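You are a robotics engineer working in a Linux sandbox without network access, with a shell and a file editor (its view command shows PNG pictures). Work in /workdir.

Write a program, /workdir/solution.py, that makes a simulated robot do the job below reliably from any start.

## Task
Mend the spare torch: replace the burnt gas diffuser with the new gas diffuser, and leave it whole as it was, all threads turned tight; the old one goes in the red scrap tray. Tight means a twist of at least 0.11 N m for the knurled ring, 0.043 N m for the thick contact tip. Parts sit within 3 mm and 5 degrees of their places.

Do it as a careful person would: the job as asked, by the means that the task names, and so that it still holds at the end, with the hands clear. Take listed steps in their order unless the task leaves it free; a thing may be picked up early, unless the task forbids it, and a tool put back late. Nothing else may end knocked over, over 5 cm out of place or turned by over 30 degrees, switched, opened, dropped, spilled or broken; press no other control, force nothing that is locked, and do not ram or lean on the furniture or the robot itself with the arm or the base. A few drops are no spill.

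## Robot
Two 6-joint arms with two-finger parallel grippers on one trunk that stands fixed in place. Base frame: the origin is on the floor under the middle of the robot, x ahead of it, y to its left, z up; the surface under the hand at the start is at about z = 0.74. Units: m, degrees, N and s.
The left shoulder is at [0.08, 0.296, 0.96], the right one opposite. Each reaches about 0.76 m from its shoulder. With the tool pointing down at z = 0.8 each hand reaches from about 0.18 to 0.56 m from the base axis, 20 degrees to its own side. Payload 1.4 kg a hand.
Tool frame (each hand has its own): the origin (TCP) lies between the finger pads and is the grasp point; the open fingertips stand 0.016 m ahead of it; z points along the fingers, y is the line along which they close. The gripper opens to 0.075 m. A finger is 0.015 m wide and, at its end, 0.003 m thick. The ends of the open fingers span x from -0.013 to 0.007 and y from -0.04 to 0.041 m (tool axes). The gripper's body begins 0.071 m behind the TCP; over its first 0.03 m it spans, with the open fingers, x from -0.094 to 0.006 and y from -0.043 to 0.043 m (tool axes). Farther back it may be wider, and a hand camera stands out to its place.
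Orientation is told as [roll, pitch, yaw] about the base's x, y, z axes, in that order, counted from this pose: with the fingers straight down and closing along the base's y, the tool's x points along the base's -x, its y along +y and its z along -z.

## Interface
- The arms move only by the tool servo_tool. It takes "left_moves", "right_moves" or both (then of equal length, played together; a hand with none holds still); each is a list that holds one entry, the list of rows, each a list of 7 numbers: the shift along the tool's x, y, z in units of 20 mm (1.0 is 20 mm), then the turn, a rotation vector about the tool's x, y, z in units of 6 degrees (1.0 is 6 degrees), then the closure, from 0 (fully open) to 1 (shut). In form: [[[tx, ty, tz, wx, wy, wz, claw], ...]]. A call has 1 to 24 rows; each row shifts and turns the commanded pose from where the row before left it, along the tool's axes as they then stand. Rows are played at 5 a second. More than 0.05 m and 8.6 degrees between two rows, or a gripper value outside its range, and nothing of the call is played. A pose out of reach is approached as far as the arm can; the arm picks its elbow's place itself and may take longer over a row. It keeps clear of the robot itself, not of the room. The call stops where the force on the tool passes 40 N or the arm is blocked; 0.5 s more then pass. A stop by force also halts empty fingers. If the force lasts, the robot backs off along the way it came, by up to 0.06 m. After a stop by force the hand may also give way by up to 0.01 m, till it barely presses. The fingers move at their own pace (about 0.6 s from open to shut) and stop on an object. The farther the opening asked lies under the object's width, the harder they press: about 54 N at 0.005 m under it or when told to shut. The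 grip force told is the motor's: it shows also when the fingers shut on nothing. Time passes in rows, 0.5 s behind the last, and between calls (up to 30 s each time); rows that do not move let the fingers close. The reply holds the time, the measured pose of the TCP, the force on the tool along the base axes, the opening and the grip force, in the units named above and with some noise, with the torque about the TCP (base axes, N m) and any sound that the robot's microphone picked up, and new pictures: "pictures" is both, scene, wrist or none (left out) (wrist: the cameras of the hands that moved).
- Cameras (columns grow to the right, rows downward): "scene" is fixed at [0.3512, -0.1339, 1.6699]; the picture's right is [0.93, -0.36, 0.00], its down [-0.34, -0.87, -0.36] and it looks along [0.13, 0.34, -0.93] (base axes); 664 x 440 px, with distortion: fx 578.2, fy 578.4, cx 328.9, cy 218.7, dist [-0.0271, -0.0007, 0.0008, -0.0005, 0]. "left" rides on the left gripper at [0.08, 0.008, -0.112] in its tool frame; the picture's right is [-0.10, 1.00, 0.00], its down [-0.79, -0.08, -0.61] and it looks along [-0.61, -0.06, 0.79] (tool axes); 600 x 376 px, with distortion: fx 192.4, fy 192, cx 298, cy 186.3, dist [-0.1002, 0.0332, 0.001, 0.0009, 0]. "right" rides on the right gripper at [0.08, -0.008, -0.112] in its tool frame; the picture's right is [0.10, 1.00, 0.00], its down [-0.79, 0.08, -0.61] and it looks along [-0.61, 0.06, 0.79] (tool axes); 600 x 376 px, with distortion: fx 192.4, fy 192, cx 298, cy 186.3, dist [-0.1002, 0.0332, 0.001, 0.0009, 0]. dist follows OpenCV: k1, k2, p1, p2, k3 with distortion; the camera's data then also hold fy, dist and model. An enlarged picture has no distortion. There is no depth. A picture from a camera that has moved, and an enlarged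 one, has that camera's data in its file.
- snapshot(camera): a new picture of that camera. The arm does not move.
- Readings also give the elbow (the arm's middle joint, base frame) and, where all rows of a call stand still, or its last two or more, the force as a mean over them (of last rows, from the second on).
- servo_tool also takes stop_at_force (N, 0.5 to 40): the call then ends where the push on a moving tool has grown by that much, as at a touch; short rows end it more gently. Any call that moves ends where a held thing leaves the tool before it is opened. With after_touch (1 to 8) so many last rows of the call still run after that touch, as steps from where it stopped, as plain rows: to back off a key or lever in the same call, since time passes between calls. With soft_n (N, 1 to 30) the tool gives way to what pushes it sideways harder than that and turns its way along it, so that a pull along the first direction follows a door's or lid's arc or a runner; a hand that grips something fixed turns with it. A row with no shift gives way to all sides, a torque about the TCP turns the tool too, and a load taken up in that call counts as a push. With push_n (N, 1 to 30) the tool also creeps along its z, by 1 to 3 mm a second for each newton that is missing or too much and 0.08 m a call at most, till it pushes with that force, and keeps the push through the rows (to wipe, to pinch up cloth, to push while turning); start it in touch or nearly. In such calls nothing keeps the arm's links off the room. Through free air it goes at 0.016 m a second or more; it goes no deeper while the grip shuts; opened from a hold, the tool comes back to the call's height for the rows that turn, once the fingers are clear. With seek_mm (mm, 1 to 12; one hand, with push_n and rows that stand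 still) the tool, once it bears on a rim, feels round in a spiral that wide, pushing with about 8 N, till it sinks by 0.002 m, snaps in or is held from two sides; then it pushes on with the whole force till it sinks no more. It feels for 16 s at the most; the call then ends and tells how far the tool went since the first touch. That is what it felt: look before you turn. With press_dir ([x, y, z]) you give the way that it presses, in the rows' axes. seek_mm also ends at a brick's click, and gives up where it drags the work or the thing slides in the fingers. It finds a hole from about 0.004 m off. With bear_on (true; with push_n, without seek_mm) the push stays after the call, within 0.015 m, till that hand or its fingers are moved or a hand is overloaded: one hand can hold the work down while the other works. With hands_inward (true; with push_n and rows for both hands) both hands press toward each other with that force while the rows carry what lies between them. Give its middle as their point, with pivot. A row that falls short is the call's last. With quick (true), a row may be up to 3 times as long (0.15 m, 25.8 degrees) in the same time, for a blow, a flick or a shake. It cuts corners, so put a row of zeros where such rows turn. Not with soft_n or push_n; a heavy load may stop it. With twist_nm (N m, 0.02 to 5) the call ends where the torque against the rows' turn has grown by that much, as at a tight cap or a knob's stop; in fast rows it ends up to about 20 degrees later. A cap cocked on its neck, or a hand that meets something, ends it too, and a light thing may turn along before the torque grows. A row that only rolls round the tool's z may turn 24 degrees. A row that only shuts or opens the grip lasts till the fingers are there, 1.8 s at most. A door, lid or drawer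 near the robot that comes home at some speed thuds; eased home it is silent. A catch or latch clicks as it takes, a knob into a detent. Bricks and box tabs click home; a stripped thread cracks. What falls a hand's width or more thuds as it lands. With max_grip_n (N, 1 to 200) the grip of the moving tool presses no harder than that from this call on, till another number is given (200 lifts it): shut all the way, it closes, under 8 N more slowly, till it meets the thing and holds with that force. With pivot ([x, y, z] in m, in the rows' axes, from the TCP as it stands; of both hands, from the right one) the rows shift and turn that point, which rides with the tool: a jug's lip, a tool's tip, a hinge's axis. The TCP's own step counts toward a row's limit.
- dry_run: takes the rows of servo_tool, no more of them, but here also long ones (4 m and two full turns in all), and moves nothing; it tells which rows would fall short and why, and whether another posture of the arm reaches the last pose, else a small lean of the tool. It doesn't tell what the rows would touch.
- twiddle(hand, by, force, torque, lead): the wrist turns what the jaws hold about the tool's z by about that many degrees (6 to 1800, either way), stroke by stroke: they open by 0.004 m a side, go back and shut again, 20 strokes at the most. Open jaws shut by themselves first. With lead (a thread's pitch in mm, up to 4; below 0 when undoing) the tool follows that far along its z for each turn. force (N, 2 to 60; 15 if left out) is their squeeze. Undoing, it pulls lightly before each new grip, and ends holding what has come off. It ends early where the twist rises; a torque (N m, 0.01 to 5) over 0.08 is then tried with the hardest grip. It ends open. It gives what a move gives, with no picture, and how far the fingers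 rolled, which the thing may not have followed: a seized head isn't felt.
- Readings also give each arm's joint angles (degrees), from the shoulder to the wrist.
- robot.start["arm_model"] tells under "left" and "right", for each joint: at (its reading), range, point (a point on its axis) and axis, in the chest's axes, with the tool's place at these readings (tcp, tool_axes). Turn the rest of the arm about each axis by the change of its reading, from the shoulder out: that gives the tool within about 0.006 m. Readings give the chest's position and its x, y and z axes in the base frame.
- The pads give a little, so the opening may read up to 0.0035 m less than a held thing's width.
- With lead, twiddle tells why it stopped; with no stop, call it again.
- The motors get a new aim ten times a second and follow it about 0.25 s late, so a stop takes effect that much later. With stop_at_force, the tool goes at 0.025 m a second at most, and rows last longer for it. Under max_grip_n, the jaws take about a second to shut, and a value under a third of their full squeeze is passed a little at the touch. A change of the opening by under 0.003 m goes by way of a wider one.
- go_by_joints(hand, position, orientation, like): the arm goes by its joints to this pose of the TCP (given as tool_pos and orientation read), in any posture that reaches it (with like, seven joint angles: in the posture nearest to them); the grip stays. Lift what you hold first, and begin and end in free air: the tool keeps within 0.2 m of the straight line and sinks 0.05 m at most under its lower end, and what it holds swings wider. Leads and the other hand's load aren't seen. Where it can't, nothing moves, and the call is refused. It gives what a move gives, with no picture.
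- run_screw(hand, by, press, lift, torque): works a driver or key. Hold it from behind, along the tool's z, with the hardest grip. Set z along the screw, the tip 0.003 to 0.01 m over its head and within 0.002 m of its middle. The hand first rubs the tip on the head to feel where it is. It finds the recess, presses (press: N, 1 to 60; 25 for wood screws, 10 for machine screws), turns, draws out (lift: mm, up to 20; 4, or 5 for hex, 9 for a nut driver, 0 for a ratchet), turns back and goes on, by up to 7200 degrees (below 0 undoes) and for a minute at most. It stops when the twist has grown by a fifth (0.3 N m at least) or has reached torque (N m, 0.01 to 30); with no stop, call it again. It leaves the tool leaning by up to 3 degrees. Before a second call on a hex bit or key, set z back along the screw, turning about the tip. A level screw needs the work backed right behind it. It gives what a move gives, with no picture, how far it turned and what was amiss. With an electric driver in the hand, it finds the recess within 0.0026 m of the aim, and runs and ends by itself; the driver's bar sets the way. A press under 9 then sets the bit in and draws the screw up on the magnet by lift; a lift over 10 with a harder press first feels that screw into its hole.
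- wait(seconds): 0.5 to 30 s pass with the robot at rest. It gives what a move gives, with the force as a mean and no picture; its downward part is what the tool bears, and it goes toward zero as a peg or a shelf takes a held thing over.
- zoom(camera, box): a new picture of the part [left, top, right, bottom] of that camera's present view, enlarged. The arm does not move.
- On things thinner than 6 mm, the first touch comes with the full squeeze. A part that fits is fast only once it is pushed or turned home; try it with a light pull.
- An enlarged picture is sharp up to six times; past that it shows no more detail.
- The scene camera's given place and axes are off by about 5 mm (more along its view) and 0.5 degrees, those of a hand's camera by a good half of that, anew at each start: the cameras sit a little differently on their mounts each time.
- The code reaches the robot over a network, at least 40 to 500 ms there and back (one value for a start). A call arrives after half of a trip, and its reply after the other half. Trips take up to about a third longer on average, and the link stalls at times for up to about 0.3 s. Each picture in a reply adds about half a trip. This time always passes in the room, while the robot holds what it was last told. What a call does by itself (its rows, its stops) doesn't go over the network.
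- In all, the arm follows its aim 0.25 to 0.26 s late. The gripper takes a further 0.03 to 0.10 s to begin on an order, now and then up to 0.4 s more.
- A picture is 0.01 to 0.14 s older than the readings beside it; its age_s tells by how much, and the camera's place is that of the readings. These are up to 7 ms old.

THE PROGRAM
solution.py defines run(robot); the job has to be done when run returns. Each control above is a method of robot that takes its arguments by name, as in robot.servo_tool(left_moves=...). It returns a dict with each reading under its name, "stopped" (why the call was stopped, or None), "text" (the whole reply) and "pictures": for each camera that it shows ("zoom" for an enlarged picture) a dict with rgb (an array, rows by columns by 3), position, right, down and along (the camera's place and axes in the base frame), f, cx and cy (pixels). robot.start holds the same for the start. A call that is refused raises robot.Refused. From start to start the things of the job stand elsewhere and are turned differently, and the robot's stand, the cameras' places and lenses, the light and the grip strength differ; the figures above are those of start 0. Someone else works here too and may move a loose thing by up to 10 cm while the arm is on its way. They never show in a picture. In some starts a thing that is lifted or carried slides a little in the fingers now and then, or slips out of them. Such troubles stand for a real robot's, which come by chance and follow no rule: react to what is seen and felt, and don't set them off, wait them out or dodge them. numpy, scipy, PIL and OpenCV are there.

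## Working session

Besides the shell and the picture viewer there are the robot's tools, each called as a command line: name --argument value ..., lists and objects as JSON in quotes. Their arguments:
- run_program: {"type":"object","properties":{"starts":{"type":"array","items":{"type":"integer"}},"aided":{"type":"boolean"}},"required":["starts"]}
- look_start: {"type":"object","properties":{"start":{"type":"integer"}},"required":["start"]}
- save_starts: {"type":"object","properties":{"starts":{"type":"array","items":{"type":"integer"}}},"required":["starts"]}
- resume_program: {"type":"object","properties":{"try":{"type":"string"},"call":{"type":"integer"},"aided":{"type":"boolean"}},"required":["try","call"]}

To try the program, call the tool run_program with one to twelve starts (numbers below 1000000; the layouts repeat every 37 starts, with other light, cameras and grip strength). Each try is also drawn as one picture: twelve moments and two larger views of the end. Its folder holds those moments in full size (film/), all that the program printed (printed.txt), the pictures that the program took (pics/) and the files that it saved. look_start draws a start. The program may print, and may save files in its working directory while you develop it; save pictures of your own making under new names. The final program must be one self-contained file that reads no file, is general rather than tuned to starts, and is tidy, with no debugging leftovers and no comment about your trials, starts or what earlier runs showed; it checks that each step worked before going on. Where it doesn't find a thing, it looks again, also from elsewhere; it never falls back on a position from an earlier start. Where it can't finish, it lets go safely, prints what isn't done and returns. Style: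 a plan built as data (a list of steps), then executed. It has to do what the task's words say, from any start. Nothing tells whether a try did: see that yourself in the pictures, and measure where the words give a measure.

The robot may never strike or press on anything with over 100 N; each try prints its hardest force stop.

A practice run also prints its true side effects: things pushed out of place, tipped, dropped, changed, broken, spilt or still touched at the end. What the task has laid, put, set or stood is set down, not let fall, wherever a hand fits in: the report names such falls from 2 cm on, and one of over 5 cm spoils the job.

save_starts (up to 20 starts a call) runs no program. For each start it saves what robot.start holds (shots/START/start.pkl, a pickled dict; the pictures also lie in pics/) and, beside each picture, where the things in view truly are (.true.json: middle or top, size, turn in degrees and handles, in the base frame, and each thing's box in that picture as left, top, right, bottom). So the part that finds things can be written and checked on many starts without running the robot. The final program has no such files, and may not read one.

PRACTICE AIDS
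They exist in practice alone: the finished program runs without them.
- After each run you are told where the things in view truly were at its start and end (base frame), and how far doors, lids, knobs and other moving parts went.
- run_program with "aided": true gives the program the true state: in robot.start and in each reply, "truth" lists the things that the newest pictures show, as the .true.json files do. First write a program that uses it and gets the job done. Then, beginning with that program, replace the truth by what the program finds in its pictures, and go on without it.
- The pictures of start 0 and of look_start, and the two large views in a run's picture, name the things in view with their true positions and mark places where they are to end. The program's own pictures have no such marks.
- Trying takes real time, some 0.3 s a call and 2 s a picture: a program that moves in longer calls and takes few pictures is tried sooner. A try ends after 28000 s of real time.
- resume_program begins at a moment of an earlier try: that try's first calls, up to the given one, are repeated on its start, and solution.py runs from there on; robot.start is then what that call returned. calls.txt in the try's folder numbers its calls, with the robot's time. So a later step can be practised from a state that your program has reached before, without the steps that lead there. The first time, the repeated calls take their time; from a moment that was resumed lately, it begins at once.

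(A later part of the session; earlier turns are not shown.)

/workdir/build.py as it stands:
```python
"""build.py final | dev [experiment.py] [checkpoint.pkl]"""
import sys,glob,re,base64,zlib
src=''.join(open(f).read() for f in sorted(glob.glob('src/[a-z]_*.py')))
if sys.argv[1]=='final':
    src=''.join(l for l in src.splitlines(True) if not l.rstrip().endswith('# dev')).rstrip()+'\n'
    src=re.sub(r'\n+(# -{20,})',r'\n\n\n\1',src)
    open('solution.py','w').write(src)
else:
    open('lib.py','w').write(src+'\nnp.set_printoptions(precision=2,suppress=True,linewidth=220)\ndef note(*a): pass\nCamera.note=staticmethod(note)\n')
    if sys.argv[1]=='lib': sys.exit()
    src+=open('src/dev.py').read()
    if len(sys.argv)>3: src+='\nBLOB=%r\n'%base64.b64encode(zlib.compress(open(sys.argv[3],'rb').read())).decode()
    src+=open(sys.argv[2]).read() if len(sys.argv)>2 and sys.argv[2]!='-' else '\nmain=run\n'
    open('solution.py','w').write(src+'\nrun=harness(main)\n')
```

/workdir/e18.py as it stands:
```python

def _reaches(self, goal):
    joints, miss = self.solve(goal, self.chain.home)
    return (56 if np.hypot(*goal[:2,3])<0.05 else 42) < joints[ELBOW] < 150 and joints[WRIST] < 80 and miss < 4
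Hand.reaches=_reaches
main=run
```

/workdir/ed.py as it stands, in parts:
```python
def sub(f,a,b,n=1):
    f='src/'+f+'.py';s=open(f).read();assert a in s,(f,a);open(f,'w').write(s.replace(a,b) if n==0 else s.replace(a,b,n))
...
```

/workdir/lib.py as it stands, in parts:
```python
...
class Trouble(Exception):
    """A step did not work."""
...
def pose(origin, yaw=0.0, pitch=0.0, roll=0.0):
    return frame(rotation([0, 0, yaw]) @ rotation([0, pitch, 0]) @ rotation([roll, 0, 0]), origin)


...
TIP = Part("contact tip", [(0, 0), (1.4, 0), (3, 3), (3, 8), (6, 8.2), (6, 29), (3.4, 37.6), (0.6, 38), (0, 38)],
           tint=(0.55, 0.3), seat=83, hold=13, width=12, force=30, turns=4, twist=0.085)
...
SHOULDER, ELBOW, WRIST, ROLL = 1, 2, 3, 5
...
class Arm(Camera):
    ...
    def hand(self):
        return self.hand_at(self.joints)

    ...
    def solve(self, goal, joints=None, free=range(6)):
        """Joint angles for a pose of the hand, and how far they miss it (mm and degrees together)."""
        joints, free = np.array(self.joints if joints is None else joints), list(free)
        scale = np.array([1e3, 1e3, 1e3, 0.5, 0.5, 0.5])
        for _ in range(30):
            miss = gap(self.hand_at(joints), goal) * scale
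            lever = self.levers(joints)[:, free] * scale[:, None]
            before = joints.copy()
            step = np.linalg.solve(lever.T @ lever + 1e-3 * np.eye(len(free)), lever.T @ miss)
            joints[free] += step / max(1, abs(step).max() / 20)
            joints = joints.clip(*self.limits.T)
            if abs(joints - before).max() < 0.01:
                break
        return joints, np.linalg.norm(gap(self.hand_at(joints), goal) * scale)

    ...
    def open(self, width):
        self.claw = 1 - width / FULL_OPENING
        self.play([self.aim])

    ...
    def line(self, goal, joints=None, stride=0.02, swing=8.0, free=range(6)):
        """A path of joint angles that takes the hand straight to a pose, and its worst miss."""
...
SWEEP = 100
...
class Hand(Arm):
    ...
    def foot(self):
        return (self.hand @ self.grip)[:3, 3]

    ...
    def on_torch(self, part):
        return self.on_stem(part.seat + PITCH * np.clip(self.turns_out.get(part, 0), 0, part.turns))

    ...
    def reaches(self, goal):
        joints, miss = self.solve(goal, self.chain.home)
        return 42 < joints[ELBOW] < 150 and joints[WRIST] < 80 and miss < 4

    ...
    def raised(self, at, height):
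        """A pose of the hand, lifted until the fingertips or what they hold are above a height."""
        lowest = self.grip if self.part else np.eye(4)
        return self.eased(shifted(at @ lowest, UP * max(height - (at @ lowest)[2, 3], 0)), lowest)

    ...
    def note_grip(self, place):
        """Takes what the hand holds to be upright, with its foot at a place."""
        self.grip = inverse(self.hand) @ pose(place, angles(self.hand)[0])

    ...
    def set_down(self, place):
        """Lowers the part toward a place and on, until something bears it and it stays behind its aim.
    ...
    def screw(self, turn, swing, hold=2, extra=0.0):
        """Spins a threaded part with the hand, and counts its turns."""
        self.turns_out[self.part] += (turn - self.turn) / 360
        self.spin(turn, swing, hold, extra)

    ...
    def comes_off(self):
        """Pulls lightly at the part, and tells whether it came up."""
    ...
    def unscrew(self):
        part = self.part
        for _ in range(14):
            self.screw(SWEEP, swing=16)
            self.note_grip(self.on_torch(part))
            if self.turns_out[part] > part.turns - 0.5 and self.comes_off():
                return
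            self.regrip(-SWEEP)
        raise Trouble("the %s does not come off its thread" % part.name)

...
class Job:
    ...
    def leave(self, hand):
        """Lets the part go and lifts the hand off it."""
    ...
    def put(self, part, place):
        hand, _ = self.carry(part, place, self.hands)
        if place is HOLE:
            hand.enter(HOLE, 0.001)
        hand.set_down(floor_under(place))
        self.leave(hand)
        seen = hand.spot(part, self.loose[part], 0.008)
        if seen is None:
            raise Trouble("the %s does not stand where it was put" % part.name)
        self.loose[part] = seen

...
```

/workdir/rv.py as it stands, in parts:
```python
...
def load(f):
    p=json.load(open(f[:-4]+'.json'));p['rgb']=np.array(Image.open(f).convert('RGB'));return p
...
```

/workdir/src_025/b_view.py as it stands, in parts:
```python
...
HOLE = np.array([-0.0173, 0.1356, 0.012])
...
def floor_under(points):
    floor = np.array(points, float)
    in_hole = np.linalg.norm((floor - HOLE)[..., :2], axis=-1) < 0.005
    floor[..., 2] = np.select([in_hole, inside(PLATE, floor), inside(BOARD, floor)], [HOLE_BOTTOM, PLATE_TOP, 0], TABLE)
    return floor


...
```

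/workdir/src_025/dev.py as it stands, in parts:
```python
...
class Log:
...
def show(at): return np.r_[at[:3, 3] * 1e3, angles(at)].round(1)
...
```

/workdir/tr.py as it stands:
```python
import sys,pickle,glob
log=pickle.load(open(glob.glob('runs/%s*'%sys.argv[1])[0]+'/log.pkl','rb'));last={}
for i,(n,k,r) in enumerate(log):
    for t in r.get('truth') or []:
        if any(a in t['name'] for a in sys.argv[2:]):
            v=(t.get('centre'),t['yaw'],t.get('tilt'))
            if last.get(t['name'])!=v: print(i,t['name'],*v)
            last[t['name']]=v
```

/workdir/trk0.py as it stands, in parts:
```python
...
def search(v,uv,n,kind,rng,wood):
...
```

```bash
cd /workdir && sed -n 70,400p src/c_parts.py
```

```text
def span(reach, step):
    return step * np.arange(-(reach // step), reach // step + 1)


def shown_edges(view, profile, at):
    """The edges of a round part that face a camera: points in the part's frame, pixels and normals."""
    eye = view.pose[:3, 3]
    model, along = solid_edges(profile, carry(inverse(at), eye))
    points, along = carry(at, model), along @ at[:3, :3].T
    return (model, *view.normals(points, along, np.cross(points - eye, along)))


def likeliest(view, profile, guess, starts, blur=1.0, mask=None):
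    """The one of some twists of a guess that lays a part's edges on the strongest ones, after their strength.

    With a mask, edges count only as far as the mask fills them."""
    tones = np.sqrt(cv2.GaussianBlur(view.rgb, (0, 0), blur) + 4)
    model, _, normal = shown_edges(view, profile, guess)
    strengths = []
    for some in np.array_split(starts, len(starts) // 1000 + 1):
        turns = Rotation.from_rotvec(np.radians(some[:, 3:])).as_matrix() @ guess[:3, :3]
        pixels = view.project(model @ turns.transpose(0, 2, 1) + (guess[:3, 3] + some[:, :3])[:, None])
        step = view.sample(pixels + 2 * blur * normal, tones) - view.sample(pixels - 2 * blur * normal, tones)
        strength = np.tanh(np.linalg.norm(step, axis=-1) / 1.5).mean(1)
        strengths += list(strength if mask is None else strength * filling(view, pixels, mask) ** 2)
    return max(strengths), starts[np.argmax(strengths)]


def filling(view, outlines, mask):
    """The mean of a mask just within each of some outlines."""
    inner = 0.82 * outlines + 0.18 * outlines.mean(1, keepdims=True)
    return (view.sample(inner, mask) * view.shows(inner)).mean(1)


def colour_mask(view, part):
    """How far each pixel goes with a part's hue rather than with that of board, tray, plate or table."""
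    own, *others = (likeness(cv2.blur(view.rgb, (3, 3)), tint) for tint in (part.tint, WOOD, RED, GREY, BLUE))
    return np.float32(np.minimum(own / (np.max(others, 0) + 0.01), 1))


def fit_solid(view, profile, guess, sizes, starts):
    """Fits a round part to the edges in a picture, beginning at the likeliest of some twists of a guess.

    `sizes` tells how large the twist may be. Returns the share of the edges that fit, and the pose."""
    values, spread = likeliest(view, profile, guess, starts)[1], np.diag(sizes) ** 2
    for reach in (8, 4, 3):
        model, pixels, normal = shown_edges(view, profile, nudged(guess, values))
        offsets, colours, shown = view.profiles(pixels, normal, reach + 3)
        slope = 2 * np.linalg.norm(ndimage.gaussian_filter1d(np.sqrt(colours + 4), 2.0, axis=1, order=1), axis=-1)
        good = shown & (slope > 0.12) & (abs(offsets) <= reach)
        offset, score = best_peaks(offsets, slope, good * np.tanh(slope / 0.6) / (1 + 2 * (offsets / reach) ** 2))
        values, _, miss = fit_edges(lambda v: view.project(carry(nudged(guess, v), model)), values, spread,
                                    pixels + offset[:, None] * normal, normal, 0.3 * score, max(1.2, reach / 3))
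    return np.mean((score > 0) & (abs(miss) < 1.5)), nudged(guess, values)


def fit_standing(view, part, place, reach, rise=0.0001):
    starts = twists(span(reach, 0.0007), span(reach, 0.0007), span(2 * rise, 0.0007))
    return fit_solid(view, part.profile, frame(origin=place), [reach, reach, rise, 0.1, 0.1, 0.01], starts)


def fits_lying(view, part, place, reach):
    """The likeliest fits, by edges and colour, of a part that lies with its middle within `reach` of a place."""
    profile, step = part.profile - [0, part.height / 2], max(part.height / 30, 0.0009)
    blur = 0.6 * step * view.focal[0] / np.linalg.norm(view.pose[:3, 3] - place)
    starts, mask, rough = twists(span(reach, step), span(reach, step)), colour_mask(view, part), []
    for yaw, propped in itertools.product(range(0, 360, 10), (0, 0.01)):
        guess = pose(place + (part.radius + propped) * UP, yaw, 90)
        strength, twist = likeliest(view, profile, guess, starts, blur, mask)
        rough.append((strength, nudged(guess, twist)))
    starts = twists(span(1.4 * step, step / 3), span(1.4 * step, step / 3), yaw=span(6, 1.5))
    for _, guess in sorted(rough, key=lambda found: -found[0])[:16]:
        share, middle = fit_solid(view, profile, guess, [0.005, 0.005, 0.005, 8, 8, 8], starts)
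        yield share * filling(view, shown_edges(view, profile, middle)[1][None], mask)[0], middle


def mistaken(view, part, middle):
    """Whether what shows around a point is the other diffuser."""
    across = span(0.61 * part.radius, 0.3 * part.radius)
    colours = view.sample(view.project(middle + twists(across, across)[None, :, :3]))
    return part is (BURNT if np.median(colours, (0, 1)).min() > 72 else NEW)


# ---------------------------------------------------------------- cameras

Block = namedtuple("Block", "x y half_x half_y top yaw", defaults=[0.0])

WORK_AREA = (-0.27, 0.2, -0.4, 0.4)
TABLE_AREA = (-0.3, 0.23, -0.48, 0.62)


def peaks(grid, score, apart, count):
    """The points of a grid where a score is highest, so many cells apart."""
    rows, columns = np.nonzero((score == ndimage.maximum_filter(score, 2 * apart + 1)) & (score > 0))
    order = np.argsort(-score[rows, columns])[:count]
    return grid[rows[order], columns[order]]


def find_tray(view):
    """The red tray as a block, if the picture shows it."""
    grid = level_grid(WORK_AREA, 0.016, 0.002)
    red = ndimage.binary_opening(likeness(view.colours(grid), RED) > 0.4, np.ones((3, 3)))
    for middle in peaks(grid, ndimage.gaussian_filter(red * 1.0, 18) - 0.25, 20, 1):
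        points = grid[red & (np.linalg.norm(grid - middle, axis=-1) < 0.085)]
        (x, y), size, yaw = cv2.minAreaRect(np.float32(points[:, :2] / MM))
        if 70 < min(size) and max(size) < 140:
            return Block(x * MM, y * MM, *np.where(np.equal(size, max(size)), 0.056, 0.046), 0.028, yaw)
    return None


def holds_scrap(view, tray):
    """Whether something of a diffuser's size hides the tray's red floor."""
    x, y = tray.half_x - 0.009, tray.half_y - 0.009
    colours = view.colours(carry(pose([tray.x, tray.y, 0], tray.yaw), level_grid((-x, x, -y, y), 0.016, 0.001)))
    redness = colours[..., 0] - colours[..., 1]
    return ndimage.binary_opening((redness < 0.45 * np.median(redness)) & colours.any(-1), np.ones((5, 5))).sum() > 120


def likely_places(view, part, area, heights, before=None):
    """Where a part's colour, at some heights, stands out from what is around it or from an earlier view."""
    floor, scores = floor_under(level_grid(area, 0.0, 0.0015)), []
    for height in heights:
        colours = view.colours(floor + height * UP)
        if before is None:
            paleness = np.uint8(colours.min(-1))
            paler = paleness * 1.0 - cv2.medianBlur(paleness, 61)
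            odd = paler * (1 - inside(PLATE, floor) / 2) if part is NEW else -paler
        else:
            odd = abs(colours - before.colours(floor + height * UP)).max(-1)
        score = np.maximum(odd - 15, 0) * likeness(colours, part.tint) * colours.any(-1)
        scores.append(ndimage.gaussian_filter(score, part.radius / 0.002))
    return list(peaks(floor, np.prod(scores, 0) - 1, 12, 5))


class Camera:
    """One of the robot's cameras; `eye` is its pose on the bench."""

    eye = np.eye(4)

    def __init__(self, robot, name):
        self.robot, self.name, self.gains = robot, name, np.ones(3, np.float32)
        self.lens = View(robot.start["pictures"][name])

    def picture(self, box):
        """An enlarged picture of a part of the view, given in shares of it."""
        box = (np.reshape(box, (2, 2)) * self.lens.size).ravel()
        view = View(self.robot.zoom(camera=self.name, box=[int(round(v)) for v in box])["pictures"]["zoom"])
        view.pose, view.rgb = self.eye, view.rgb * self.gains
        return view

    def balance(self, view, wood):
        """Takes the colour cast out of a view and all later ones, going by the hue that the wood has in it."""
        red, blue = np.subtract(WOOD, wood)
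        change = np.exp([red, 0, -blue], dtype=np.float32)
        self.gains, view.rgb = self.gains * change, view.rgb * change

    def picture_of(self, points):
        pixels = self.lens.project(points, self.eye).reshape(-1, 2) / self.lens.size
        half = np.clip(np.ptp(pixels, axis=0).max() / 2, 1 / 12, 0.5)
        middle = np.clip((pixels.min(0) + pixels.max(0)) / 2, half, 1 - half)
        return self.picture(np.r_[middle - half, middle + half])

    def closeup(self, point, size):
        return self.picture_of(point + size * np.vstack([np.eye(3), -np.eye(3)]))

    def sees_on_stem(self, part, seat):
        """Whether a part is on the torch's stem, be it a little high or askew."""
        view = self.closeup(seat + UP * part.height / 2, part.height / 2 + 0.015)
        share, at = fit_standing(view, part, seat, 0.0025, 0.002)
        filled = filling(view, shown_edges(view, part.profile, at)[1][None], colour_mask(view, part))[0]
        self.note("on_stem", self.name, part.name, at[:3, 3] * 1e3, share, filled)  # dev
        return share * filled > 0.32

    def spot(self, part, place, reach, rise=0.0001):
        """Where a standing part's foot is, if it shows within `reach` of a place and `rise` of its height."""
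        view = self.closeup(place + UP * part.height / 2, part.height / 2 + 0.012 + reach)
        share, at = fit_standing(view, part, place, reach, rise)
        self.note("spot", self.name, part.name, place * 1e3, np.r_[at[:3, 3] * 1e3, angles(at)[1:]], share)  # dev
        return at[:3, 3] if share > 0.42 and not mistaken(view, part, at[:3, 3] + UP * part.height / 2) else None

    def make_out(self, part, place):
        """The pose of a part's middle, if it stands or lies near a place."""
        view = self.closeup(place + UP * part.height / 3, 0.8 * part.height + 0.016)
        share, foot = fit_standing(view, part, place, part.radius + 0.004)
        share, at = best([(share, shifted(foot, UP * part.height / 2)),
                          *fits_lying(view, part, place, part.height / 2 + 0.003)])
        self.note("make_out", self.name, part.name, place * 1e3, at[:3, 3] * 1e3, at[:3, 2], share)  # dev
        return at if share > 0.52 and not mistaken(view, part, at[:3, 3]) else None


def match(view, outer, weights, area, yaws, wood=WOOD):
    """How well a pattern of weights over an outer area can meet the wood in a view, and at which level pose."""
    model = level_grid(outer, 0.0, 0.004)
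    pattern, matches = np.float32(weights(model)), []
    for yaw in yaws:
        grid = carry(pose([0, 0, 0], yaw), level_grid(area, 0.0, 0.004))
        fit = cv2.matchTemplate(np.float32(likeness(view.colours(grid), wood)), pattern, cv2.TM_CCOEFF)
        peak = np.unravel_index(fit.argmax(), fit.shape)
        matches.append((fit[peak] / (pattern.var() * pattern.size), pose(grid[peak], yaw) @ pose(-model[0, 0])))
    return best(matches)


class Overview(Camera):
    """The fixed camera, which finds the board and with it the bench frame."""

    def __init__(self, robot):
        super().__init__(robot, "scene")
        level = pose([0, 0, 0.74 - TABLE])
        view = self.picture((0, 0, 1, 1))
        view.pose = inverse(level) @ view.told
        matches = [(*match(view, np.add(BOARD, (-0.03, 0.03) * 2), lambda at: inside(BOARD, at) & ~inside(PLATE, at),
                           (0.05, 1.0, -0.9, 0.9), range(-40, 41, 2), wood), wood)
                   for wood in WOOD + np.outer((-0.26, -0.13, 0, 0.13), (1, 0.7))]
        fit, board, wood = best(matches)
        if fit < 0.35:
            raise Trouble("the board is not to be seen")
        self.bench = level @ board
        view.pose = inverse(self.bench) @ view.told
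        self.balance(view, wood)
        self.balance(view, wood_hue(view))
        fit_outline(view, np.zeros(3), np.diag([0.01] * 3 + [0.7] * 3 + [0.002, 0.002, 1]) ** 2, (6, 3, 2))
        self.note("overview", fit, self.bench[:3, 3], angles(self.bench))  # dev
        self.eye = view.pose
        self.first_view = self.whole_view()

    def whole_view(self):
        return self.picture_of(level_grid(WORK_AREA, 0.0, 0.01))

    def find_plate(self, view):
        """The x, y and yaw of the torch's plate on the board."""
        _, at = match(view, np.add(PLATE, (-0.012, 0.012) * 2), lambda at: ~inside(PLATE, at),
                      (-0.12, 0.18, -0.19, 0.19), range(-45, 46, 3))
        plate = np.r_[at[:2, 3], angles(at)[0]]
        spread = np.diag([0.003] * 3 + [0.1] * 3 + [0.006, 0.006, 3]) ** 2
        values = fit_outline(view, plate, spread, (9, 5, 3, 2))[0]
        self.note("plate", plate * [1e3, 1e3, 1], (plate + values[6:]) * [1e3, 1e3, 1])  # dev
        self.eye = view.pose
        return plate + values[6:]
```

```bash
cd /workdir && python3 rv.py runs/027_start76 3 0.6 42 44 46 47 48 49 2>&1 | tail -3; cat rv.py; python3 tr.py runs/027_start76 "contact tip" | sed -n 1,60p | tail -22
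```

```text
    s.dir=sorted(glob.glob('runs/%s*'%name),key=len)[0]
          ~~~~~~~~~~~~~~~~~~~~~~~~~~~~~~~~~~~~~~~~~~^^^
IndexError: list index out of range
"""offline helpers: views of a run"""
import glob,json,pickle,numpy as np,cv2
from PIL import Image
import lib
from lib import *
def load(f):
    p=json.load(open(f[:-4]+'.json'));p['rgb']=np.array(Image.open(f).convert('RGB'));return p
class Run:
    def __init__(s,name):
        s.dir=sorted(glob.glob('runs/%s*'%name),key=len)[0]
        s.files=sorted((f for f in glob.glob(s.dir+'/pics/*.png') if '/000_' not in f),key=lambda f:int(f.split('/')[-1].split('_')[0]))
        s.log=pickle.load(open(s.dir+'/log.pkl','rb'));n=sum(len(r['pictures']) for _,_,r in s.log[1:]);s.files=s.files[len(s.files)-n:]
        s.meta={n:(p,d) for n,p,d in pickle.load(open(s.dir+'/views.pkl','rb'))}
    def view(s,n):
        v=View(load(s.files[n-1]))
        if n in s.meta: v.pose,v.d=s.meta[n]; v.hand=v.pose@inverse(v.d['mount'])@HAND if 'mount' in v.d else None
        return v
def draw(v,pts=(),sc=1.5,col=(0,255,0),im=None,r=.7):
    if im is None: im=cv2.resize(v.rgb.clip(0,255).astype(np.uint8),None,fx=sc,fy=sc,interpolation=cv2.INTER_CUBIC)
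    for p in np.reshape(pts,(-1,2)):
        if abs(p).max()<5000: cv2.circle(im,tuple(int(x) for x in ((p+.5)*sc-.5)*16),int(16*r),col,-1,cv2.LINE_AA,4)
    return im
def sheet(ims,cols,out='tmp/m.png',labels=None):
    h=max(i.shape[0] for i in ims);w=max(i.shape[1] for i in ims);rows=-(-len(ims)//cols)
    M=np.zeros((rows*h,cols*w,3),np.uint8)
    for k,i in enumerate(ims):
        i=np.ascontiguousarray(i)
        if labels: cv2.putText(i,str(labels[k]),(3,14),cv2.FONT_HERSHEY_SIMPLEX,.45,(255,255,0),1,cv2.LINE_AA)
        M[k//cols*h:k//cols*h+i.shape[0],k%cols*w:k%cols*w+i.shape[1]]=i
    Image.fromarray(M).save(out)
def gam(im,g=.7): return (255*(im/255.)**g).astype(np.uint8)
if __name__=='__main__':
    import sys
    R=Run(sys.argv[1]);cols=int(sys.argv[2]);sc=float(sys.argv[3]);ns=[int(a) for a in sys.argv[4:]]
    sheet([gam(draw(R.view(n),sc=sc),.8) for n in ns],cols,labels=ns)Traceback (most recent call last):
  File "/workdir/tr.py", line 2, in <module>
    log=pickle.load(open(glob.glob('runs/%s*'%sys.argv[1])[0]+'/log.pkl','rb'));last={}
                         ~~~~~~~~~~~~~~~~~~~~~~~~~~~~~~~~~^^^
IndexError: list index out of range
```

```bash
cd /workdir && python3 rv.py 027_start76 3 0.7 42 44 46 47 48 49 2>&1 | tail -3; python3 tr.py 027_start76 "contact tip" | head -40 | tail -16
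```

```text
174 thick contact tip [0.48, 0.187, 0.781] 25.0 5
176 thick contact tip [0.422, 0.174, 0.746] 36.0 90
177 thick contact tip [0.359, 0.128, 0.746] 36.0 90
200 thick contact tip [0.358, 0.128, 0.747] 36.0 90
201 thick contact tip [0.357, 0.129, 0.865] 36.0 90
202 thick contact tip [0.357, 0.129, 0.866] 36.0 90
203 thick contact tip [0.311, 0.309, 0.76] 30.0 90
205 thick contact tip [0.313, 0.309, 0.749] 30.0 90
206 thick contact tip [0.314, 0.309, 0.747] 30.0 90
209 thick contact tip [0.313, 0.308, 0.746] 30.0 90
214 thick contact tip [0.314, 0.308, 0.746] 30.0 90
215 thick contact tip [0.315, 0.309, 0.865] 30.0 90
217 thick contact tip [0.473, 0.194, 0.874] 31.0 5
218 thick contact tip [0.484, 0.183, 0.794] 29.0 1
222 thick contact tip [0.485, 0.187, 0.791] 28.0 3
223 thick contact tip [0.487, 0.184, 0.79] 28.0 2Exception ignored on flushing sys.stdout:
BrokenPipeError: [Errno 32] Broken pipe
```

View /workdir/tmp/m.png

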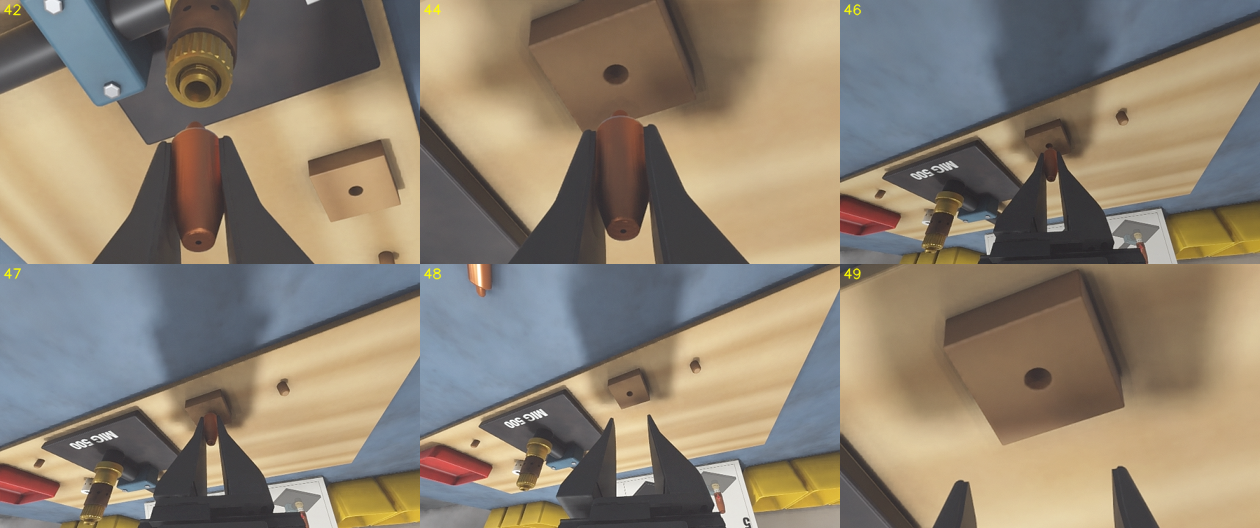

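```bash
cd /workdir && python3 - <<'E'
import json,glob,pickle
for s in range(20):
    f=glob.glob(f'shots/{s}/pics/*scene*.true.json')
    d=json.load(open(f[0]))
    t=d if isinstance(d,list) else d.get('things',d)
    st=pickle.load(open(f'shots/{s}/start.pkl','rb'))
    print(s,[(o['name'][:8],o['centre'][:2]) for o in t if 'nozzle' in o['name'] or 'tray' in o['name'] or 'new' in o['name']],st['chest position'])
E
python3 - <<'E'
import pickle,glob,re,numpy as np
for d in sorted(glob.glob('/workdir/runs/02[5-8]_*')):
    n=int(d.split('start')[1])%37
    if n not in (2,7): continue
    log=pickle.load(open(d+'/log.pkl','rb'))
    st=[(int(l.split()[0][1:]),int(re.search(r'STEP (\d+)',l).group(1))) for l in open(d+'/dbg.txt') if ' STEP ' in l]
    out=[]
    for (a,s),(b,_) in zip(st,st[1:]):
        if s in (2,4,9,11):
            e=[r['left_joint angles'][3] for _,_,r in log[a+12:b-3] if 'left_joint angles' in r]
            if e: out.append((s,b-a,round(min(e)),round(np.median(e))))
    print(d[-13:],out)
E
```

```text
0 [('new gas ', [0.417, 0.049]), ('copper n', [0.452, 0.2]), ('red scra', [0.52, 0.057])] [0.0, -0.0001, 0.9599]
1 [('new gas ', [0.379, 0.052]), ('copper n', [0.452, 0.1]), ('red scra', [0.46, -0.135])] [-0.0, 0.0001, 0.9601]
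2 [('new gas ', [0.566, -0.071]), ('copper n', [0.502, 0.05]), ('red scra', [0.51, -0.185])] [0.0001, -0.0001, 0.9599]
3 [('new gas ', [0.497, -0.098]), ('copper n', [0.452, 0.1]), ('red scra', [0.412, -0.122])] [-0.0001, -0.0002, 0.9602]
4 [('new gas ', [0.49, -0.057]), ('copper n', [0.502, 0.15]), ('red scra', [0.39, 0.004])] [0.0001, 0.0, 0.9601]
5 [('new gas ', [0.474, -0.004]), ('copper n', [0.452, 0.1]), ('red scra', [0.46, -0.135])] [0.0001, -0.0, 0.9601]
6 [('new gas ', [0.365, -0.046]), ('copper n', [0.452, 0.1]), ('red scra', [0.511, -0.076])] [0.0, 0.0001, 0.96]
7 [('new gas ', [0.397, -0.077]), ('copper n', [0.502, 0.05]), ('red scra', [0.553, -0.138])] [-0.0001, 0.0, 0.96]
8 [('new gas ', [0.34, -0.04]), ('copper n', [0.452, 0.1]), ('red scra', [0.46, -0.135])] [-0.0, -0.0001, 0.9599]
9 [('new gas ', [0.443, 0.05]), ('copper n', [0.452, 0.15]), ('red scra', [0.401, -0.06])] [0.0002, -0.0, 0.9602]
10 [('new gas ', [0.403, 0.046]), ('copper n', [0.502, 0.15]), ('red scra', [0.51, -0.085])] [0.0, 0.0001, 0.96]
11 [('new gas ', [0.456, 0.005]), ('copper n', [0.452, 0.1]), ('red scra', [0.427, -0.113])] [0.0002, 0.0001, 0.96]
12 [('new gas ', [0.493, -0.019]), ('copper n', [0.452, 0.1]), ('red scra', [0.378, -0.104])] [-0.0, -0.0001, 0.9601]
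13 [('new gas ', [0.497, -0.1]), ('copper n', [0.452, 0.1]), ('red scra', [0.416, -0.121])] [-0.0, 0.0, 0.9599]
14 [('new gas ', [0.376, 0.049]), ('copper n', [0.452, 0.1]), ('red scra', [0.385, -0.062])] [-0.0002, 0.0001, 0.9598]
15 [('new gas ', [0.418, 0.226]), ('copper n', [0.502, 0.2]), ('red scra', [0.51, -0.035])] [-0.0, 0.0001, 0.9601]
16 [('new gas ', [0.502, 0.045]), ('copper n', [0.452, 0.15]), ('red scra', [0.381, -0.059])] [-0.0001, -0.0001, 0.9601]
17 [('new gas ', [0.42, 0.173]), ('copper n', [0.502, 0.2]), ('red scra', [0.523, -0.009])] [-0.0, 0.0001, 0.9601]
18 [('new gas ', [0.347, 0.042]), ('copper n', [0.452, 0.1]), ('red scra', [0.463, -0.091])] [0.0, -0.0, 0.96]
19 [('new gas ', [0.344, -0.063]), ('copper n', [0.452, 0.1]), ('red scra', [0.46, -0.135])] [0.0001, -0.0, 0.9598]
s/025_start39 [(2, 71, 40, 41), (4, 54, 39, 40), (9, 121, 29, 33), (11, 109, 42, 43)]
s/025_start44 [(2, 101, 39, 41), (4, 69, 40, 42), (9, 101, 37, 39), (11, 141, 35, 39)]
s/026_start76 [(2, 95, 35, 40), (4, 59, 41, 42), (9, 144, 17, 32), (11, 133, 42, 44)]
/027_start113 [(2, 65, 43, 46), (4, 61, 42, 43), (9, 82, 43, 43), (11, 116, 41, 42)]
ns/027_start2 [(2, 94, 39, 42), (4, 65, 44, 45), (9, 90, 43, 43), (11, 107, 46, 46)]
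s/027_start76 [(2, 106, 38, 42), (4, 60, 43, 43), (9, 92, 43, 44), (11, 108, 45, 46)]
s/027_start81 [(2, 96, 44, 46), (4, 59, 41, 44), (9, 98, 43, 45), (11, 111, 44, 45)]
/028_start113 [(2, 401, 56, 58), (4, 81, 57, 58), (9, 97, 58, 59), (11, 107, 57, 58)]
ns/028_start7 [(2, 368, 56, 57), (4, 92, 57, 58), (9, 94, 58, 58), (11, 96, 57, 58)]
s/028_start76 [(2, 409, 56, 58)]
s/028_start81 [(2, 387, 55, 58), (4, 292, 56, 59)]
```

```bash
cd /workdir && cat runs/028_start76/printed.txt | cut -c1-200 | head -20; grep -n TROUBLE runs/028_start76/dbg.txt | head -5 | cut -c1-60; n=$(grep -n TROUBLE runs/028_start76/dbg.txt | grep -i "reach" | head -1 | cut -d: -f1); sed -n "$((n-14)),$((n+3))p" runs/028_start76/dbg.txt | cut -c1-420
```

```text
Could not unscrew the contact tip yet: the contact tip does not come off its thread.
Could not unscrew the contact tip yet: the contact tip does not come off its thread.
Could not stand the contact tip in its holder yet: the left hand does not come to rest in its place.
Could not stand the contact tip in its holder yet: a move ended early (stopped in row 8 (left hand): the held thing left the tool; the commanded pose is now the measured one).
Could not stand the contact tip in its holder yet: the contact tip has slid in the fingers.
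Could not stand the contact tip in its holder yet: the contact tip has slid in the fingers.
Could not take the hands clear yet: a place is out of the left arm's reach.
Could not take the hands clear yet: a place is out of the left arm's reach.
Could not take the hands clear yet: a place is out of the left arm's reach.
Could not take the hands clear yet: a place is out of the left arm's reach.
Could not stand the contact tip in its holder yet: a place is out of the left arm's reach.
Could not take the hands clear yet: a place is out of the left arm's reach.
Could not take the hands clear yet: a place is out of the left arm's reach.
Could not take the hands clear yet: a place is out of the left arm's reach.
Could not take the hands clear yet: a place is out of the left arm's reach.
Could not stand the contact tip in its holder yet: a place is out of the left arm's reach.
Could not take the hands clear yet: a place is out of the left arm's reach.
Could not take the hands clear yet: a place is out of the left arm's reach.
Could not take the hands clear yet: a place is out of the left arm's reach.
Could not take the hands clear yet: a place is out of the left arm's reach.
150:#197 p47 389s TROUBLE ost recent call last): File "solut
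262:#347 p74 694s TROUBLE ost recent call last): File "solut
396:#507 p106 1024s TROUBLE mouth + 0.004 * way + aside * se
445:#600 p128 1202s TROUBLE ^^^ File "solution.py", line 846
487:#667 p152 1339s TROUBLE rn self.put(part, HOLE) ~~~~~~~~
#573 p125 1151s locate [51 15] [-0.2 -0.17 -0.04 0.08 0.19 -0. -0.22 0.01 0.07] [-2.1 1.63 -1.19]
#575 p126 1152s make_out left contact tip [-191.17 262.38 -10. ] [-189.86 260.71 -3.34] [-0.08 1. -0.01] 0.772
#575 p126 1152s straddle left 10.7 [0. -0. 0.] -85.7 True
#579 p127 1162s locate [54 14] [-0.17 0.13 0. 0.06 0.09 0.05 -0.11 0.03 0.05] [-2.31 1.64 -1.12]
#581 p127 1166s slid [-189.86 260.71 -6. ] [-186.4 261.4 -5.7 -85.2 -0. 0.6] foot [-186.43 261.38 -5.72] [0. 0. 1.4] 0.03 30.3 0
#582 p127 1168s slid [-189.86 260.71 -8.78] [-189.8 261.1 -8.6 -85.2 0.1 -0.1] foot [-189.76 261.11 -8.63] [-0.2 0.6 2.3] -0.02 30.3 0
#583 p127 1170s slid [-189.86 260.71 -11.85] [-189.3 261.7 -8.8 -85.1 0.1 -0. ] foot [-189.35 261.69 -8.77] [-0.7 0.1 7.8] -0.05 30.4 0.1
#589 p128 1182s locate [58 0] [-0.03 -0.29 -0.06 -0.02 0.07 -0.1 -0.02 0. 0. ] [-2.42 1.66 -1.06]
#590 p128 1184s slid [-190. 260. -6.] [-191.7 259.2 -7.9 -60.1 -0. -0.1] foot [-191.67 259.22 -7.86] [0.2 -0.8 1.2] 0.05 11.4 31.4
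#591 p128 1186s slid [-190. 260. -10.85] [-192.4 259.5 -8.9 -60. 0.1 -0.3] foot [-192.39 259.51 -8.85] [-3.2 -1.3 7.1] -0.05 11.4 31.4
#595 p128 1194s slid [-195.86 265.58 -6.37] [-193.8 266.6 -4.8 -58.7 -30.1 0.2] foot [-193.75 266.61 -4.79] [-1.2 -1.4 1.5] 0.01 30.4 0
#596 p128 1195s slid [-195.86 265.58 -9.11] [-192.8 267.5 -5.6 -58.7 -30.1 0.4] foot [-192.83 267.53 -5.6 ] [-0.9 1.9 8.1] -0.11 30.4 0.2
#598 p128 1198s regripped [23.1 -3.1 -11.4 0.1 -59.9 -1.7] [-193.7 266.6 -5.7 -58.6 -30.1 0.1] foot [-182.94 243.02 -4. ] [-0.1 -0.4 -0.2] 0 11.1 26.7
#599 p128 1201s !! servo_tool stopped in row 8 (left hand): the held thing left the tool; the commanded pose is now the measured one ['stopped in row 8 (left hand): the held thing left the tool; the commanded pose is now the measured one']
#600 p128 1202s TROUBLE ^^^ File "solution.py", line 846, in follow self.play([*aims, *[aims[-1]] * hold]) ~~~~~~~~~^^^^^^^^^^^^^^^^^^^^^^^^^^^^^ File "solution.py", line 817, in play raise Trouble("a move ended early (%s)" % (reply["stopped"] or "out of reach")) <run_path>.Trouble: a move ended early (stopped in row 8 (left hand): the held thing left the tool; the commanded pose is now the measured one)
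#607 p129 1211s plate [4.5 -0.3 0. ] [-1.62 1.61 -1.27]
#608 p130 1211s make_out scene contact tip [-178.49 245.28 -10. ] [-178.49 245.28 9. ] [0. 0. 1.] 0
#609 p131 1211s make_out scene contact tip [58.5 -52.5 11.8] [48.92 -52.39 30.8 ] [0. 0. 1.] 0.264
```

```bash
cd /workdir && n=$(grep -n TROUBLE runs/028_start76/dbg.txt | grep  "arm's reach$" | head -1 | cut -d: -f1); sed -n "$((n-22)),$((n+3))p" runs/028_start76/dbg.txt | grep -v settle | cut -c1-460
```

```text
#783 p174 1575s locate [88 27] [-0.19 -0.5 0.15 0.01 -0.04 -0.08 0.11 0. -0.06] [-2.05 1.05 -1.25]
#790 p175 1591s locate [86 28] [-0.2 -0.11 -0.08 -0.06 0.03 0.04 0.05 -0.01 -0. ] [-1.94 1.05 -1.31]
#797 p176 1606s locate [87 28] [-0.08 -0.23 0.28 0.04 -0.05 -0.04 0.09 0. -0.04] [-1.89 1.05 -1.31]
#800 p176 1615s TROUBLE np.r_[place[:2], depth]) ~~~~~~~~~~^^^^^^^^^^^^^^^^^^^^^^^^^ File "solution.py", line 1141, in slide self.move(self.holding(place), stride=stride, free=False) ~~~~~~~~~^^^^^^^^^^^^^^^^^^^^^^^^^^^^^^^^^^^^^^^^^^^^^^^^ File "solution.py", line 870, in move raise Trouble("a place is out of the %s arm's reach" % self.name) <run_path>.Trouble: a place is out of the left arm's reach
#801 p176 1616s TROUBLE np.r_[place[:2], depth]) ~~~~~~~~~~^^^^^^^^^^^^^^^^^^^^^^^^^ File "solution.py", line 1141, in slide self.move(self.holding(place), stride=stride, free=False) ~~~~~~~~~^^^^^^^^^^^^^^^^^^^^^^^^^^^^^^^^^^^^^^^^^^^^^^^^ File "solution.py", line 870, in move raise Trouble("a place is out of the %s arm's reach" % self.name) <run_path>.Trouble: a place is out of the left arm's reach
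#801 p176 1616s TROUBLE nd_clear hand.park() ~~~~~~~~~^^ File "solution.py", line 1093, in park self.rise(0.17) ~~~~~~~~~^^^^^^ File "solution.py", line 1087, in rise self.move(goal, stride=0.012) ~~~~~~~~~^^^^^^^^^^^^^^^^^^^^ File "solution.py", line 870, in move raise Trouble("a place is out of the %s arm's reach" % self.name) <run_path>.Trouble: a place is out of the left arm's reach
#801 p176 1616s TROUBLE nd_clear hand.park() ~~~~~~~~~^^ File "solution.py", line 1093, in park self.rise(0.17) ~~~~~~~~~^^^^^^ File "solution.py", line 1087, in rise self.move(goal, stride=0.012) ~~~~~~~~~^^^^^^^^^^^^^^^^^^^^ File "solution.py", line 870, in move raise Trouble("a place is out of the %s arm's reach" % self.name) <run_path>.Trouble: a place is out of the left arm's reach
```

```bash
cd /workdir && python3 - <<'E'
import pickle
log=pickle.load(open('runs/028_start76/log.pkl','rb'))
print(log[0][2]['arm_model']['left']['range'])
for k in (760,770,783,797,798,799,800,801):
    r=log[k][2];print(k,log[k][0],r.get('left_joint angles'),r.get('left_tool_pos'),r.get('left_orientation'),r.get('left_contact_force'))
E
grep -v "settle\|locate" runs/028_start76/dbg.txt | awk '{n=substr($1,2)+0} n>=735 && n<=800' | cut -c1-220
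```

```text
[[-148.0, 173.0], [-88.0, 118.0], [0.0, 0.0], [2.0, 175.0], [-88.0, 88.0], [2.0, 178.0], [-118.0, 118.0]]
760 servo_tool [35.8, 72.2, 0.0, 55.2, 79.3, 138.4, -58.4] [0.4813, 0.1803, 0.8108] [-3.1, 53.5, -108.0] [3.2, -4.1, -1.9]
770 servo_tool [36.5, 73.1, 0.0, 52.2, 81.5, 140.2, -56.5] [0.485, 0.1734, 0.8193] [0.3, 55.1, -105.6] [-3.9, 5.4, 5.8]
783 zoom None None None None
797 zoom None None None None
798 servo_tool [36.8, 76.7, 0.0, 44.7, 88.7, 139.8, -54.2] [0.4842, 0.1702, 0.8237] [-2.2, 56.0, -106.5] [-3.7, -2.4, 9.7]
799 servo_tool [36.9, 77.7, 0.0, 42.7, 90.6, 139.8, -54.3] [0.4847, 0.1689, 0.8255] [-3.7, 56.3, -107.8] [-6.6, 5.0, 6.8]
800 servo_tool [36.9, 77.2, 0.0, 43.8, 89.8, 140.3, -54.4] [0.4849, 0.1698, 0.8255] [-3.2, 56.7, -107.7] [-5.1, 4.7, 6.3]
801 go_by_joints [36.8, 76.9, 0.0, 44.1, 89.6, 140.3, -54.4] [0.4851, 0.17, 0.8268] [-3.0, 56.7, -107.5] [3.8, -3.9, 1.9]
#756 p168 1518s approached 2 [-16.03 134.65 16. ] [-16.4 133.5 50. -107.1 62.4 -0.9] foot [-16.89 133.65 14.37] [-0.1 -1.6 0.1] -0.15 11.2 26.5
#757 p168 1520s heaved -9.37 -3.53 [-15.9 133.7 46.5 -107.9 63. -1.5] foot [-16.49 134.28 10.84] [-2.3 1.9 6.7] -0.05 11.2 26
#758 p168 1526s wiggled [-15.4 133.2 47.5 -108.4 63.5 -1.7] foot [-15.89 134.12 11.82] [0.4 0.2 6.5] 0.09 11.2 25.8
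#760 p169 1528s slid [-17.3 135.6 18. ] [-20.3 145. 45.3 -108.2 61.9 -4. ] foot [-21.76 145.15 9.69] [3.7 -3.8 -2.1] -0.05 11.2 25.9
#761 p170 1528s inspect contact tip [31.6 -0.3 -16.6 -1.4 -61.9 1.6] [31.6 -0.2 -16.6 -1.1 -60.8 1.2] 0.529 [33.8 -0.5 -18.3 -0.9 -62.9 1. ] 0.74
#800 p176 1615s TROUBLE np.r_[place[:2], depth]) ~~~~~~~~~~^^^^^^^^^^^^^^^^^^^^^^^^^ File "solution.py", line 1141, in slide self.move(self.holding(place), stride=stride, free=False) ~~~~~~~~~^^^^^^^^^^^^^^^^^^^^^^^^^^^^
```

```bash
cd /workdir && cat > tmp/stuck.py <<'E'
import sys,os,pickle,base64,zlib
os.chdir('/workdir/tmp')
src=open('/workdir/lib.py').read()+open('/workdir/src/dev.py').read()
exec(src)
log=pickle.load(open('/workdir/runs/028_start76/log.pkl','rb'))
class R: start=log[0][2]; Refused=KeyError
LOG=Log(R)
import io
class U(_U):
    def find_class(s,m,n):
        try: return super().find_class(m,n)
        except Exception: return KeyError
job,_=U(open('/workdir/runs/028_start76/ck_s3.pkl','rb')).load()
h=job.main
h.aim=h.joints=np.array([36.8, 76.9, 44.1, 89.6, 140.3, -54.4]);h.grip=pose(np.array([33.8,-.5,-18.3])*1e-3,0,-63);h.part=TIP
print(show(h.hand))
g=h.raised(h.hand,.17);print(show(g),h.solve(g,h.chain.home))
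p,m=h.line(g);print(np.array(p),m)
E
python3 build.py lib; python3 tmp/stuck.py
```

```text
[ -16.   137.7   64.  -107.9   65.1   -4.2]
[-31.1 142.  205.7 -65.6  56.6  43.4] (array([ 38.6 ,  46.64,  68.46,  79.71, 147.73, -46.04]), np.float64(6.237132143711201e-05))
[[ 36.83  74.14  47.35  86.   140.24 -54.46]
 [ 36.89  69.44  52.36  85.17 140.28 -54.4 ]
 [ 36.98  65.19  56.48  83.03 140.5  -54.09]
 [ 37.11  61.39  59.81  81.38 140.91 -53.55]
 [ 37.29  57.96  62.51  80.16 141.55 -52.78]
 [ 37.5   54.9   64.66  79.33 142.41 -51.77]
 [ 37.75  52.19  66.31  78.89 143.52 -50.54]
 [ 38.04  49.83  67.49  78.83 144.87 -49.08]
 [ 38.36  47.82  68.22  79.19 146.47 -47.38]
 [ 38.53  46.96  68.42  79.54 147.36 -46.44]
 [ 38.6   46.64  68.46  79.71 147.73 -46.04]] 5.368396482007445
```

```bash
cd /workdir && cp -r src src_028 && python3 - <<'E'
from ed import *
sub('d_arm','''        scale = np.array([1e3, 1e3, 1e3, 0.5, 0.5, 0.5])
        for _ in range(30):''','''        low, high = np.minimum(self.limits[:, 0], joints), np.maximum(self.limits[:, 1], joints)
        scale = np.array([1e3, 1e3, 1e3, 0.5, 0.5, 0.5])
        for _ in range(30):''')
sub('d_arm','joints = joints.clip(*self.limits.T)','joints = joints.clip(low, high)')
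sub('e_hand','return 42 < joints[ELBOW]','return 36 < joints[ELBOW]')
sub('e_hand','''            self.screw(SWEEP, swing=16)
            self.note_grip(self.on_torch(part))
            if self.turns_out[part] > part.turns - 0.5 and self.comes_off():
                return
''','''            for turn in (0, SWEEP) if self.turns_out[part] > part.turns - 0.5 else (SWEEP,):
                self.screw(turn, swing=16)
                self.note_grip(self.on_torch(part))
                if self.turns_out[part] > part.turns - 0.5 and self.comes_off():
                    return
''')
sub('f_job','''        hand.set_down(floor_under(place))
        self.leave(hand)
        seen''','''        hand.set_down(floor_under(place))
        if place is HOLE and hand.foot[2] > floor_under(place)[2] + 0.003:
            raise Trouble("the %s does not go down into its holder" % part.name)
        self.leave(hand)
        seen''')
E
grep -n "def floor_under" -A12 src/b_view.py; grep -n "^HOLE" src/b_view.py; cat tmp/eng.py
```

```text
109:def floor_under(points):
110-    floor = np.array(points, float)
111-    in_hole = np.linalg.norm((floor - HOLE)[..., :2], axis=-1) < 0.005
112-    floor[..., 2] = np.select([in_hole, inside(PLATE, floor), inside(BOARD, floor)], [HOLE_BOTTOM, PLATE_TOP, 0], TABLE)
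113-    return floor
114-
115-
116-def outline(eye):
117-    """Points on the edges of board and plate, with the way to the wood, and what each one is."""
118-    rows = []
119-    for on_plate, (x0, x1, y0, y1), counts in ((0, BOARD, (80, 30)), (1, PLATE, (36, 28))):
120-        sides = (((x0, y0), (x0, y1), (-1, 0), counts[0]), ((x1, y0), (x1, y1), (1, 0), counts[0]),
121-                 ((x0, y0), (x1, y0), (0, -1), counts[1]), ((x0, y1), (x1, y1), (0, 1), counts[1]))
96:HOLE = np.array([-0.0173, 0.1356, 0.012])
98:HOLE_BOTTOM = 0.004
import sys,pickle,glob,re,numpy as np
for d in sorted(sum((glob.glob('runs/%s_*'%a) for a in sys.argv[1:]),[])):
    log=pickle.load(open(d+'/log.pkl','rb')); L=open(d+'/dbg.txt').readlines(); out=[]
    for name,a,b in (('ring','STEP 8 ','STEP 10 '),('tip','STEP 10 ','STEP 12 ')):
        try: i0=[i for i,l in enumerate(L) if a in l][0]; i1=[i for i,l in enumerate(L) if b in l][0]
        except IndexError: continue
        c=lambda l:int(l.split()[0][1:])
        s=[c(l) for l in L[i0:i1] if ' spun ' in l][0]-1; e=c(L[i1])
        ys=[t['yaw'] for n,k,r in log[s:e] for t in r.get('truth') or [] if name in t['name']]
        dd=(np.diff(ys)+300)%360-300
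        tl=[l for l in L[i0:i1] if ' tight ' in l]
        z=[t['centre'][2] for t in log[s][2]['truth'] if name in t['name']]
        out.append('%s z%s from %4d by %5d (%s)'%(name,z,ys[0],dd.sum(),tl[-1].split()[4] if tl else ''))
    print(d[5:].ljust(12),*out)
```

```bash
cd /workdir && sed -i 's/else 42)/else 36)/' e18.py && python3 build.py dev e18.py
```

```text
(no output)
```

run_program --starts '[76,81,113,7]' --aided true

```text
start 76: the program ran to its end; ended at 1364 s after 783 calls; force stops 0; side effects: none; picture: runs/030_start76/film.png
truly, at the start (base frame, m): new gas diffuser middle [0.566, -0.071, 0.761], turned -139.0 degrees; thick contact tip middle [0.502, 0.05, 0.852], turned -90.0 degrees; copper nozzle middle [0.502, 0.05, 0.831], turned -90.0 degrees; scrap top [0.51, -0.185, 0.754], turned -90.0 degrees; spare torch neck middle [0.555, 0.05, 0.795], turned -90.0 degrees; red scrap tray middle [0.51, -0.185, 0.762], turned -90.0 degrees; torch parts board middle [0.57, 0.05, 0.751], turned -90.0 degrees
truly, at the end (base frame, m): thick contact tip middle [0.498, 0.052, 0.852], turned 104.0 degrees; copper nozzle middle [0.499, 0.052, 0.832], turned -91.0 degrees; burnt gas diffuser middle [0.505, -0.184, 0.765], turned -138.0 degrees; scrap top [0.509, -0.184, 0.754], turned -90.0 degrees
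Could not unscrew the contact tip yet: the contact tip does not come off its thread.
The torch is mended.

start 81: the program ran to its end; ended at 1113 s after 708 calls; force stops 0; side effects: none; picture: runs/030_start81/film.png
truly, at the start (base frame, m): new gas diffuser middle [0.397, -0.077, 0.751], turned 138.0 degrees; thick contact tip middle [0.502, 0.05, 0.852], turned -90.0 degrees; copper nozzle middle [0.502, 0.05, 0.831], turned -90.0 degrees; scrap top [0.553, -0.138, 0.754], turned 99.0 degrees; red scrap tray middle [0.553, -0.138, 0.762], turned 99.0 degrees; spare torch neck middle [0.555, 0.05, 0.795], turned -90.0 degrees; torch parts board middle [0.57, 0.05, 0.751], turned -90.0 degrees
truly, at the end (base frame, m): new gas diffuser middle [0.498, 0.052, 0.814], turned 156.0 degrees; thick contact tip middle [0.498, 0.052, 0.852], turned 13.0 degrees; copper nozzle middle [0.498, 0.052, 0.831], turned -90.0 degrees; burnt gas diffuser middle [0.555, -0.136, 0.765], turned -137.0 degrees; scrap top [0.552, -0.138, 0.754], turned 99.0 degrees
Could not put the burnt diffuser in the scrap tray yet: the burnt diffuser is not where it was.
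The torch is mended.

start 113: the program ran to its end; ended at 1266 s after 712 calls; force stops 0; side effects: tn neck was pushed out of place; picture: runs/030_start113/film.png
truly, at the start (base frame, m): new gas diffuser middle [0.566, -0.071, 0.761], turned -139.0 degrees; thick contact tip middle [0.502, 0.05, 0.852], turned -90.0 degrees; copper nozzle middle [0.502, 0.05, 0.831], turned -90.0 degrees; scrap top [0.51, -0.185, 0.754], turned -90.0 degrees; red scrap tray middle [0.51, -0.185, 0.762], turned -90.0 degrees; spare torch neck middle [0.555, 0.05, 0.795], turned -90.0 degrees; torch parts board middle [0.57, 0.05, 0.751], turned -90.0 degrees
truly, at the end (base frame, m): new gas diffuser middle [0.446, 0.156, 0.813], turned -173.0 degrees; knurled ring middle [0.445, 0.156, 0.83], turned -96.0 degrees; thick contact tip middle [0.445, 0.157, 0.855], turned 82.0 degrees; copper nozzle middle [0.39, 0.309, 0.783], turned -57.0 degrees; burnt gas diffuser middle [0.505, -0.133, 0.765], turned -132.0 degrees; scrap top [0.509, -0.135, 0.754], turned -92.0 degrees
Could not pull the nozzle off yet: the nozzle has slid in the fingers.
Could not put the burnt diffuser in the scrap tray yet: the burnt diffuser is not where it was.
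Could not start the contact tip in its thread yet: the contact tip is not in the fingers.
Could not start the contact tip in its thread yet: the left hand does not come to rest in its place.
Could not start the contact tip in its thread yet: the torch is not where it was.
Could not start the contact tip in its thread yet: the contact tip is not where it was.
Could not start the contact tip in its thread yet: the contact tip is not where it was.
Could not start the contact tip in its thread yet: the contact tip is not where it was.
Not done: start the contact tip in its thread; tighten the contact tip; press the nozzle on; see that the burnt diffuser is still in the tray; take the hands clear.

start 7: the program ran to its end; ended at 1127 s after 694 calls; force stops 0; side effects: none; picture: runs/030_start7/film.png
truly, at the start (base frame, m): new gas diffuser middle [0.397, -0.077, 0.751], turned 138.0 degrees; thick contact tip middle [0.502, 0.05, 0.852], turned -90.0 degrees; copper nozzle middle [0.502, 0.05, 0.831], turned -90.0 degrees; scrap top [0.553, -0.138, 0.754], turned 99.0 degrees; spare torch neck middle [0.555, 0.05, 0.795], turned -90.0 degrees; red scrap tray middle [0.553, -0.138, 0.762], turned 99.0 degrees; torch parts board middle [0.57, 0.05, 0.751], turned -90.0 degrees
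truly, at the end (base frame, m): new gas diffuser middle [0.499, 0.051, 0.814], turned 156.0 degrees; thick contact tip middle [0.499, 0.052, 0.852], turned -38.0 degrees; copper nozzle middle [0.499, 0.052, 0.831], turned -89.0 degrees; burnt gas diffuser middle [0.552, -0.137, 0.765], turned -100.0 degrees; scrap top [0.552, -0.138, 0.754], turned 99.0 degrees
Could not put the burnt diffuser in the scrap tray yet: the burnt diffuser is not where it was.
The torch is mended.
```

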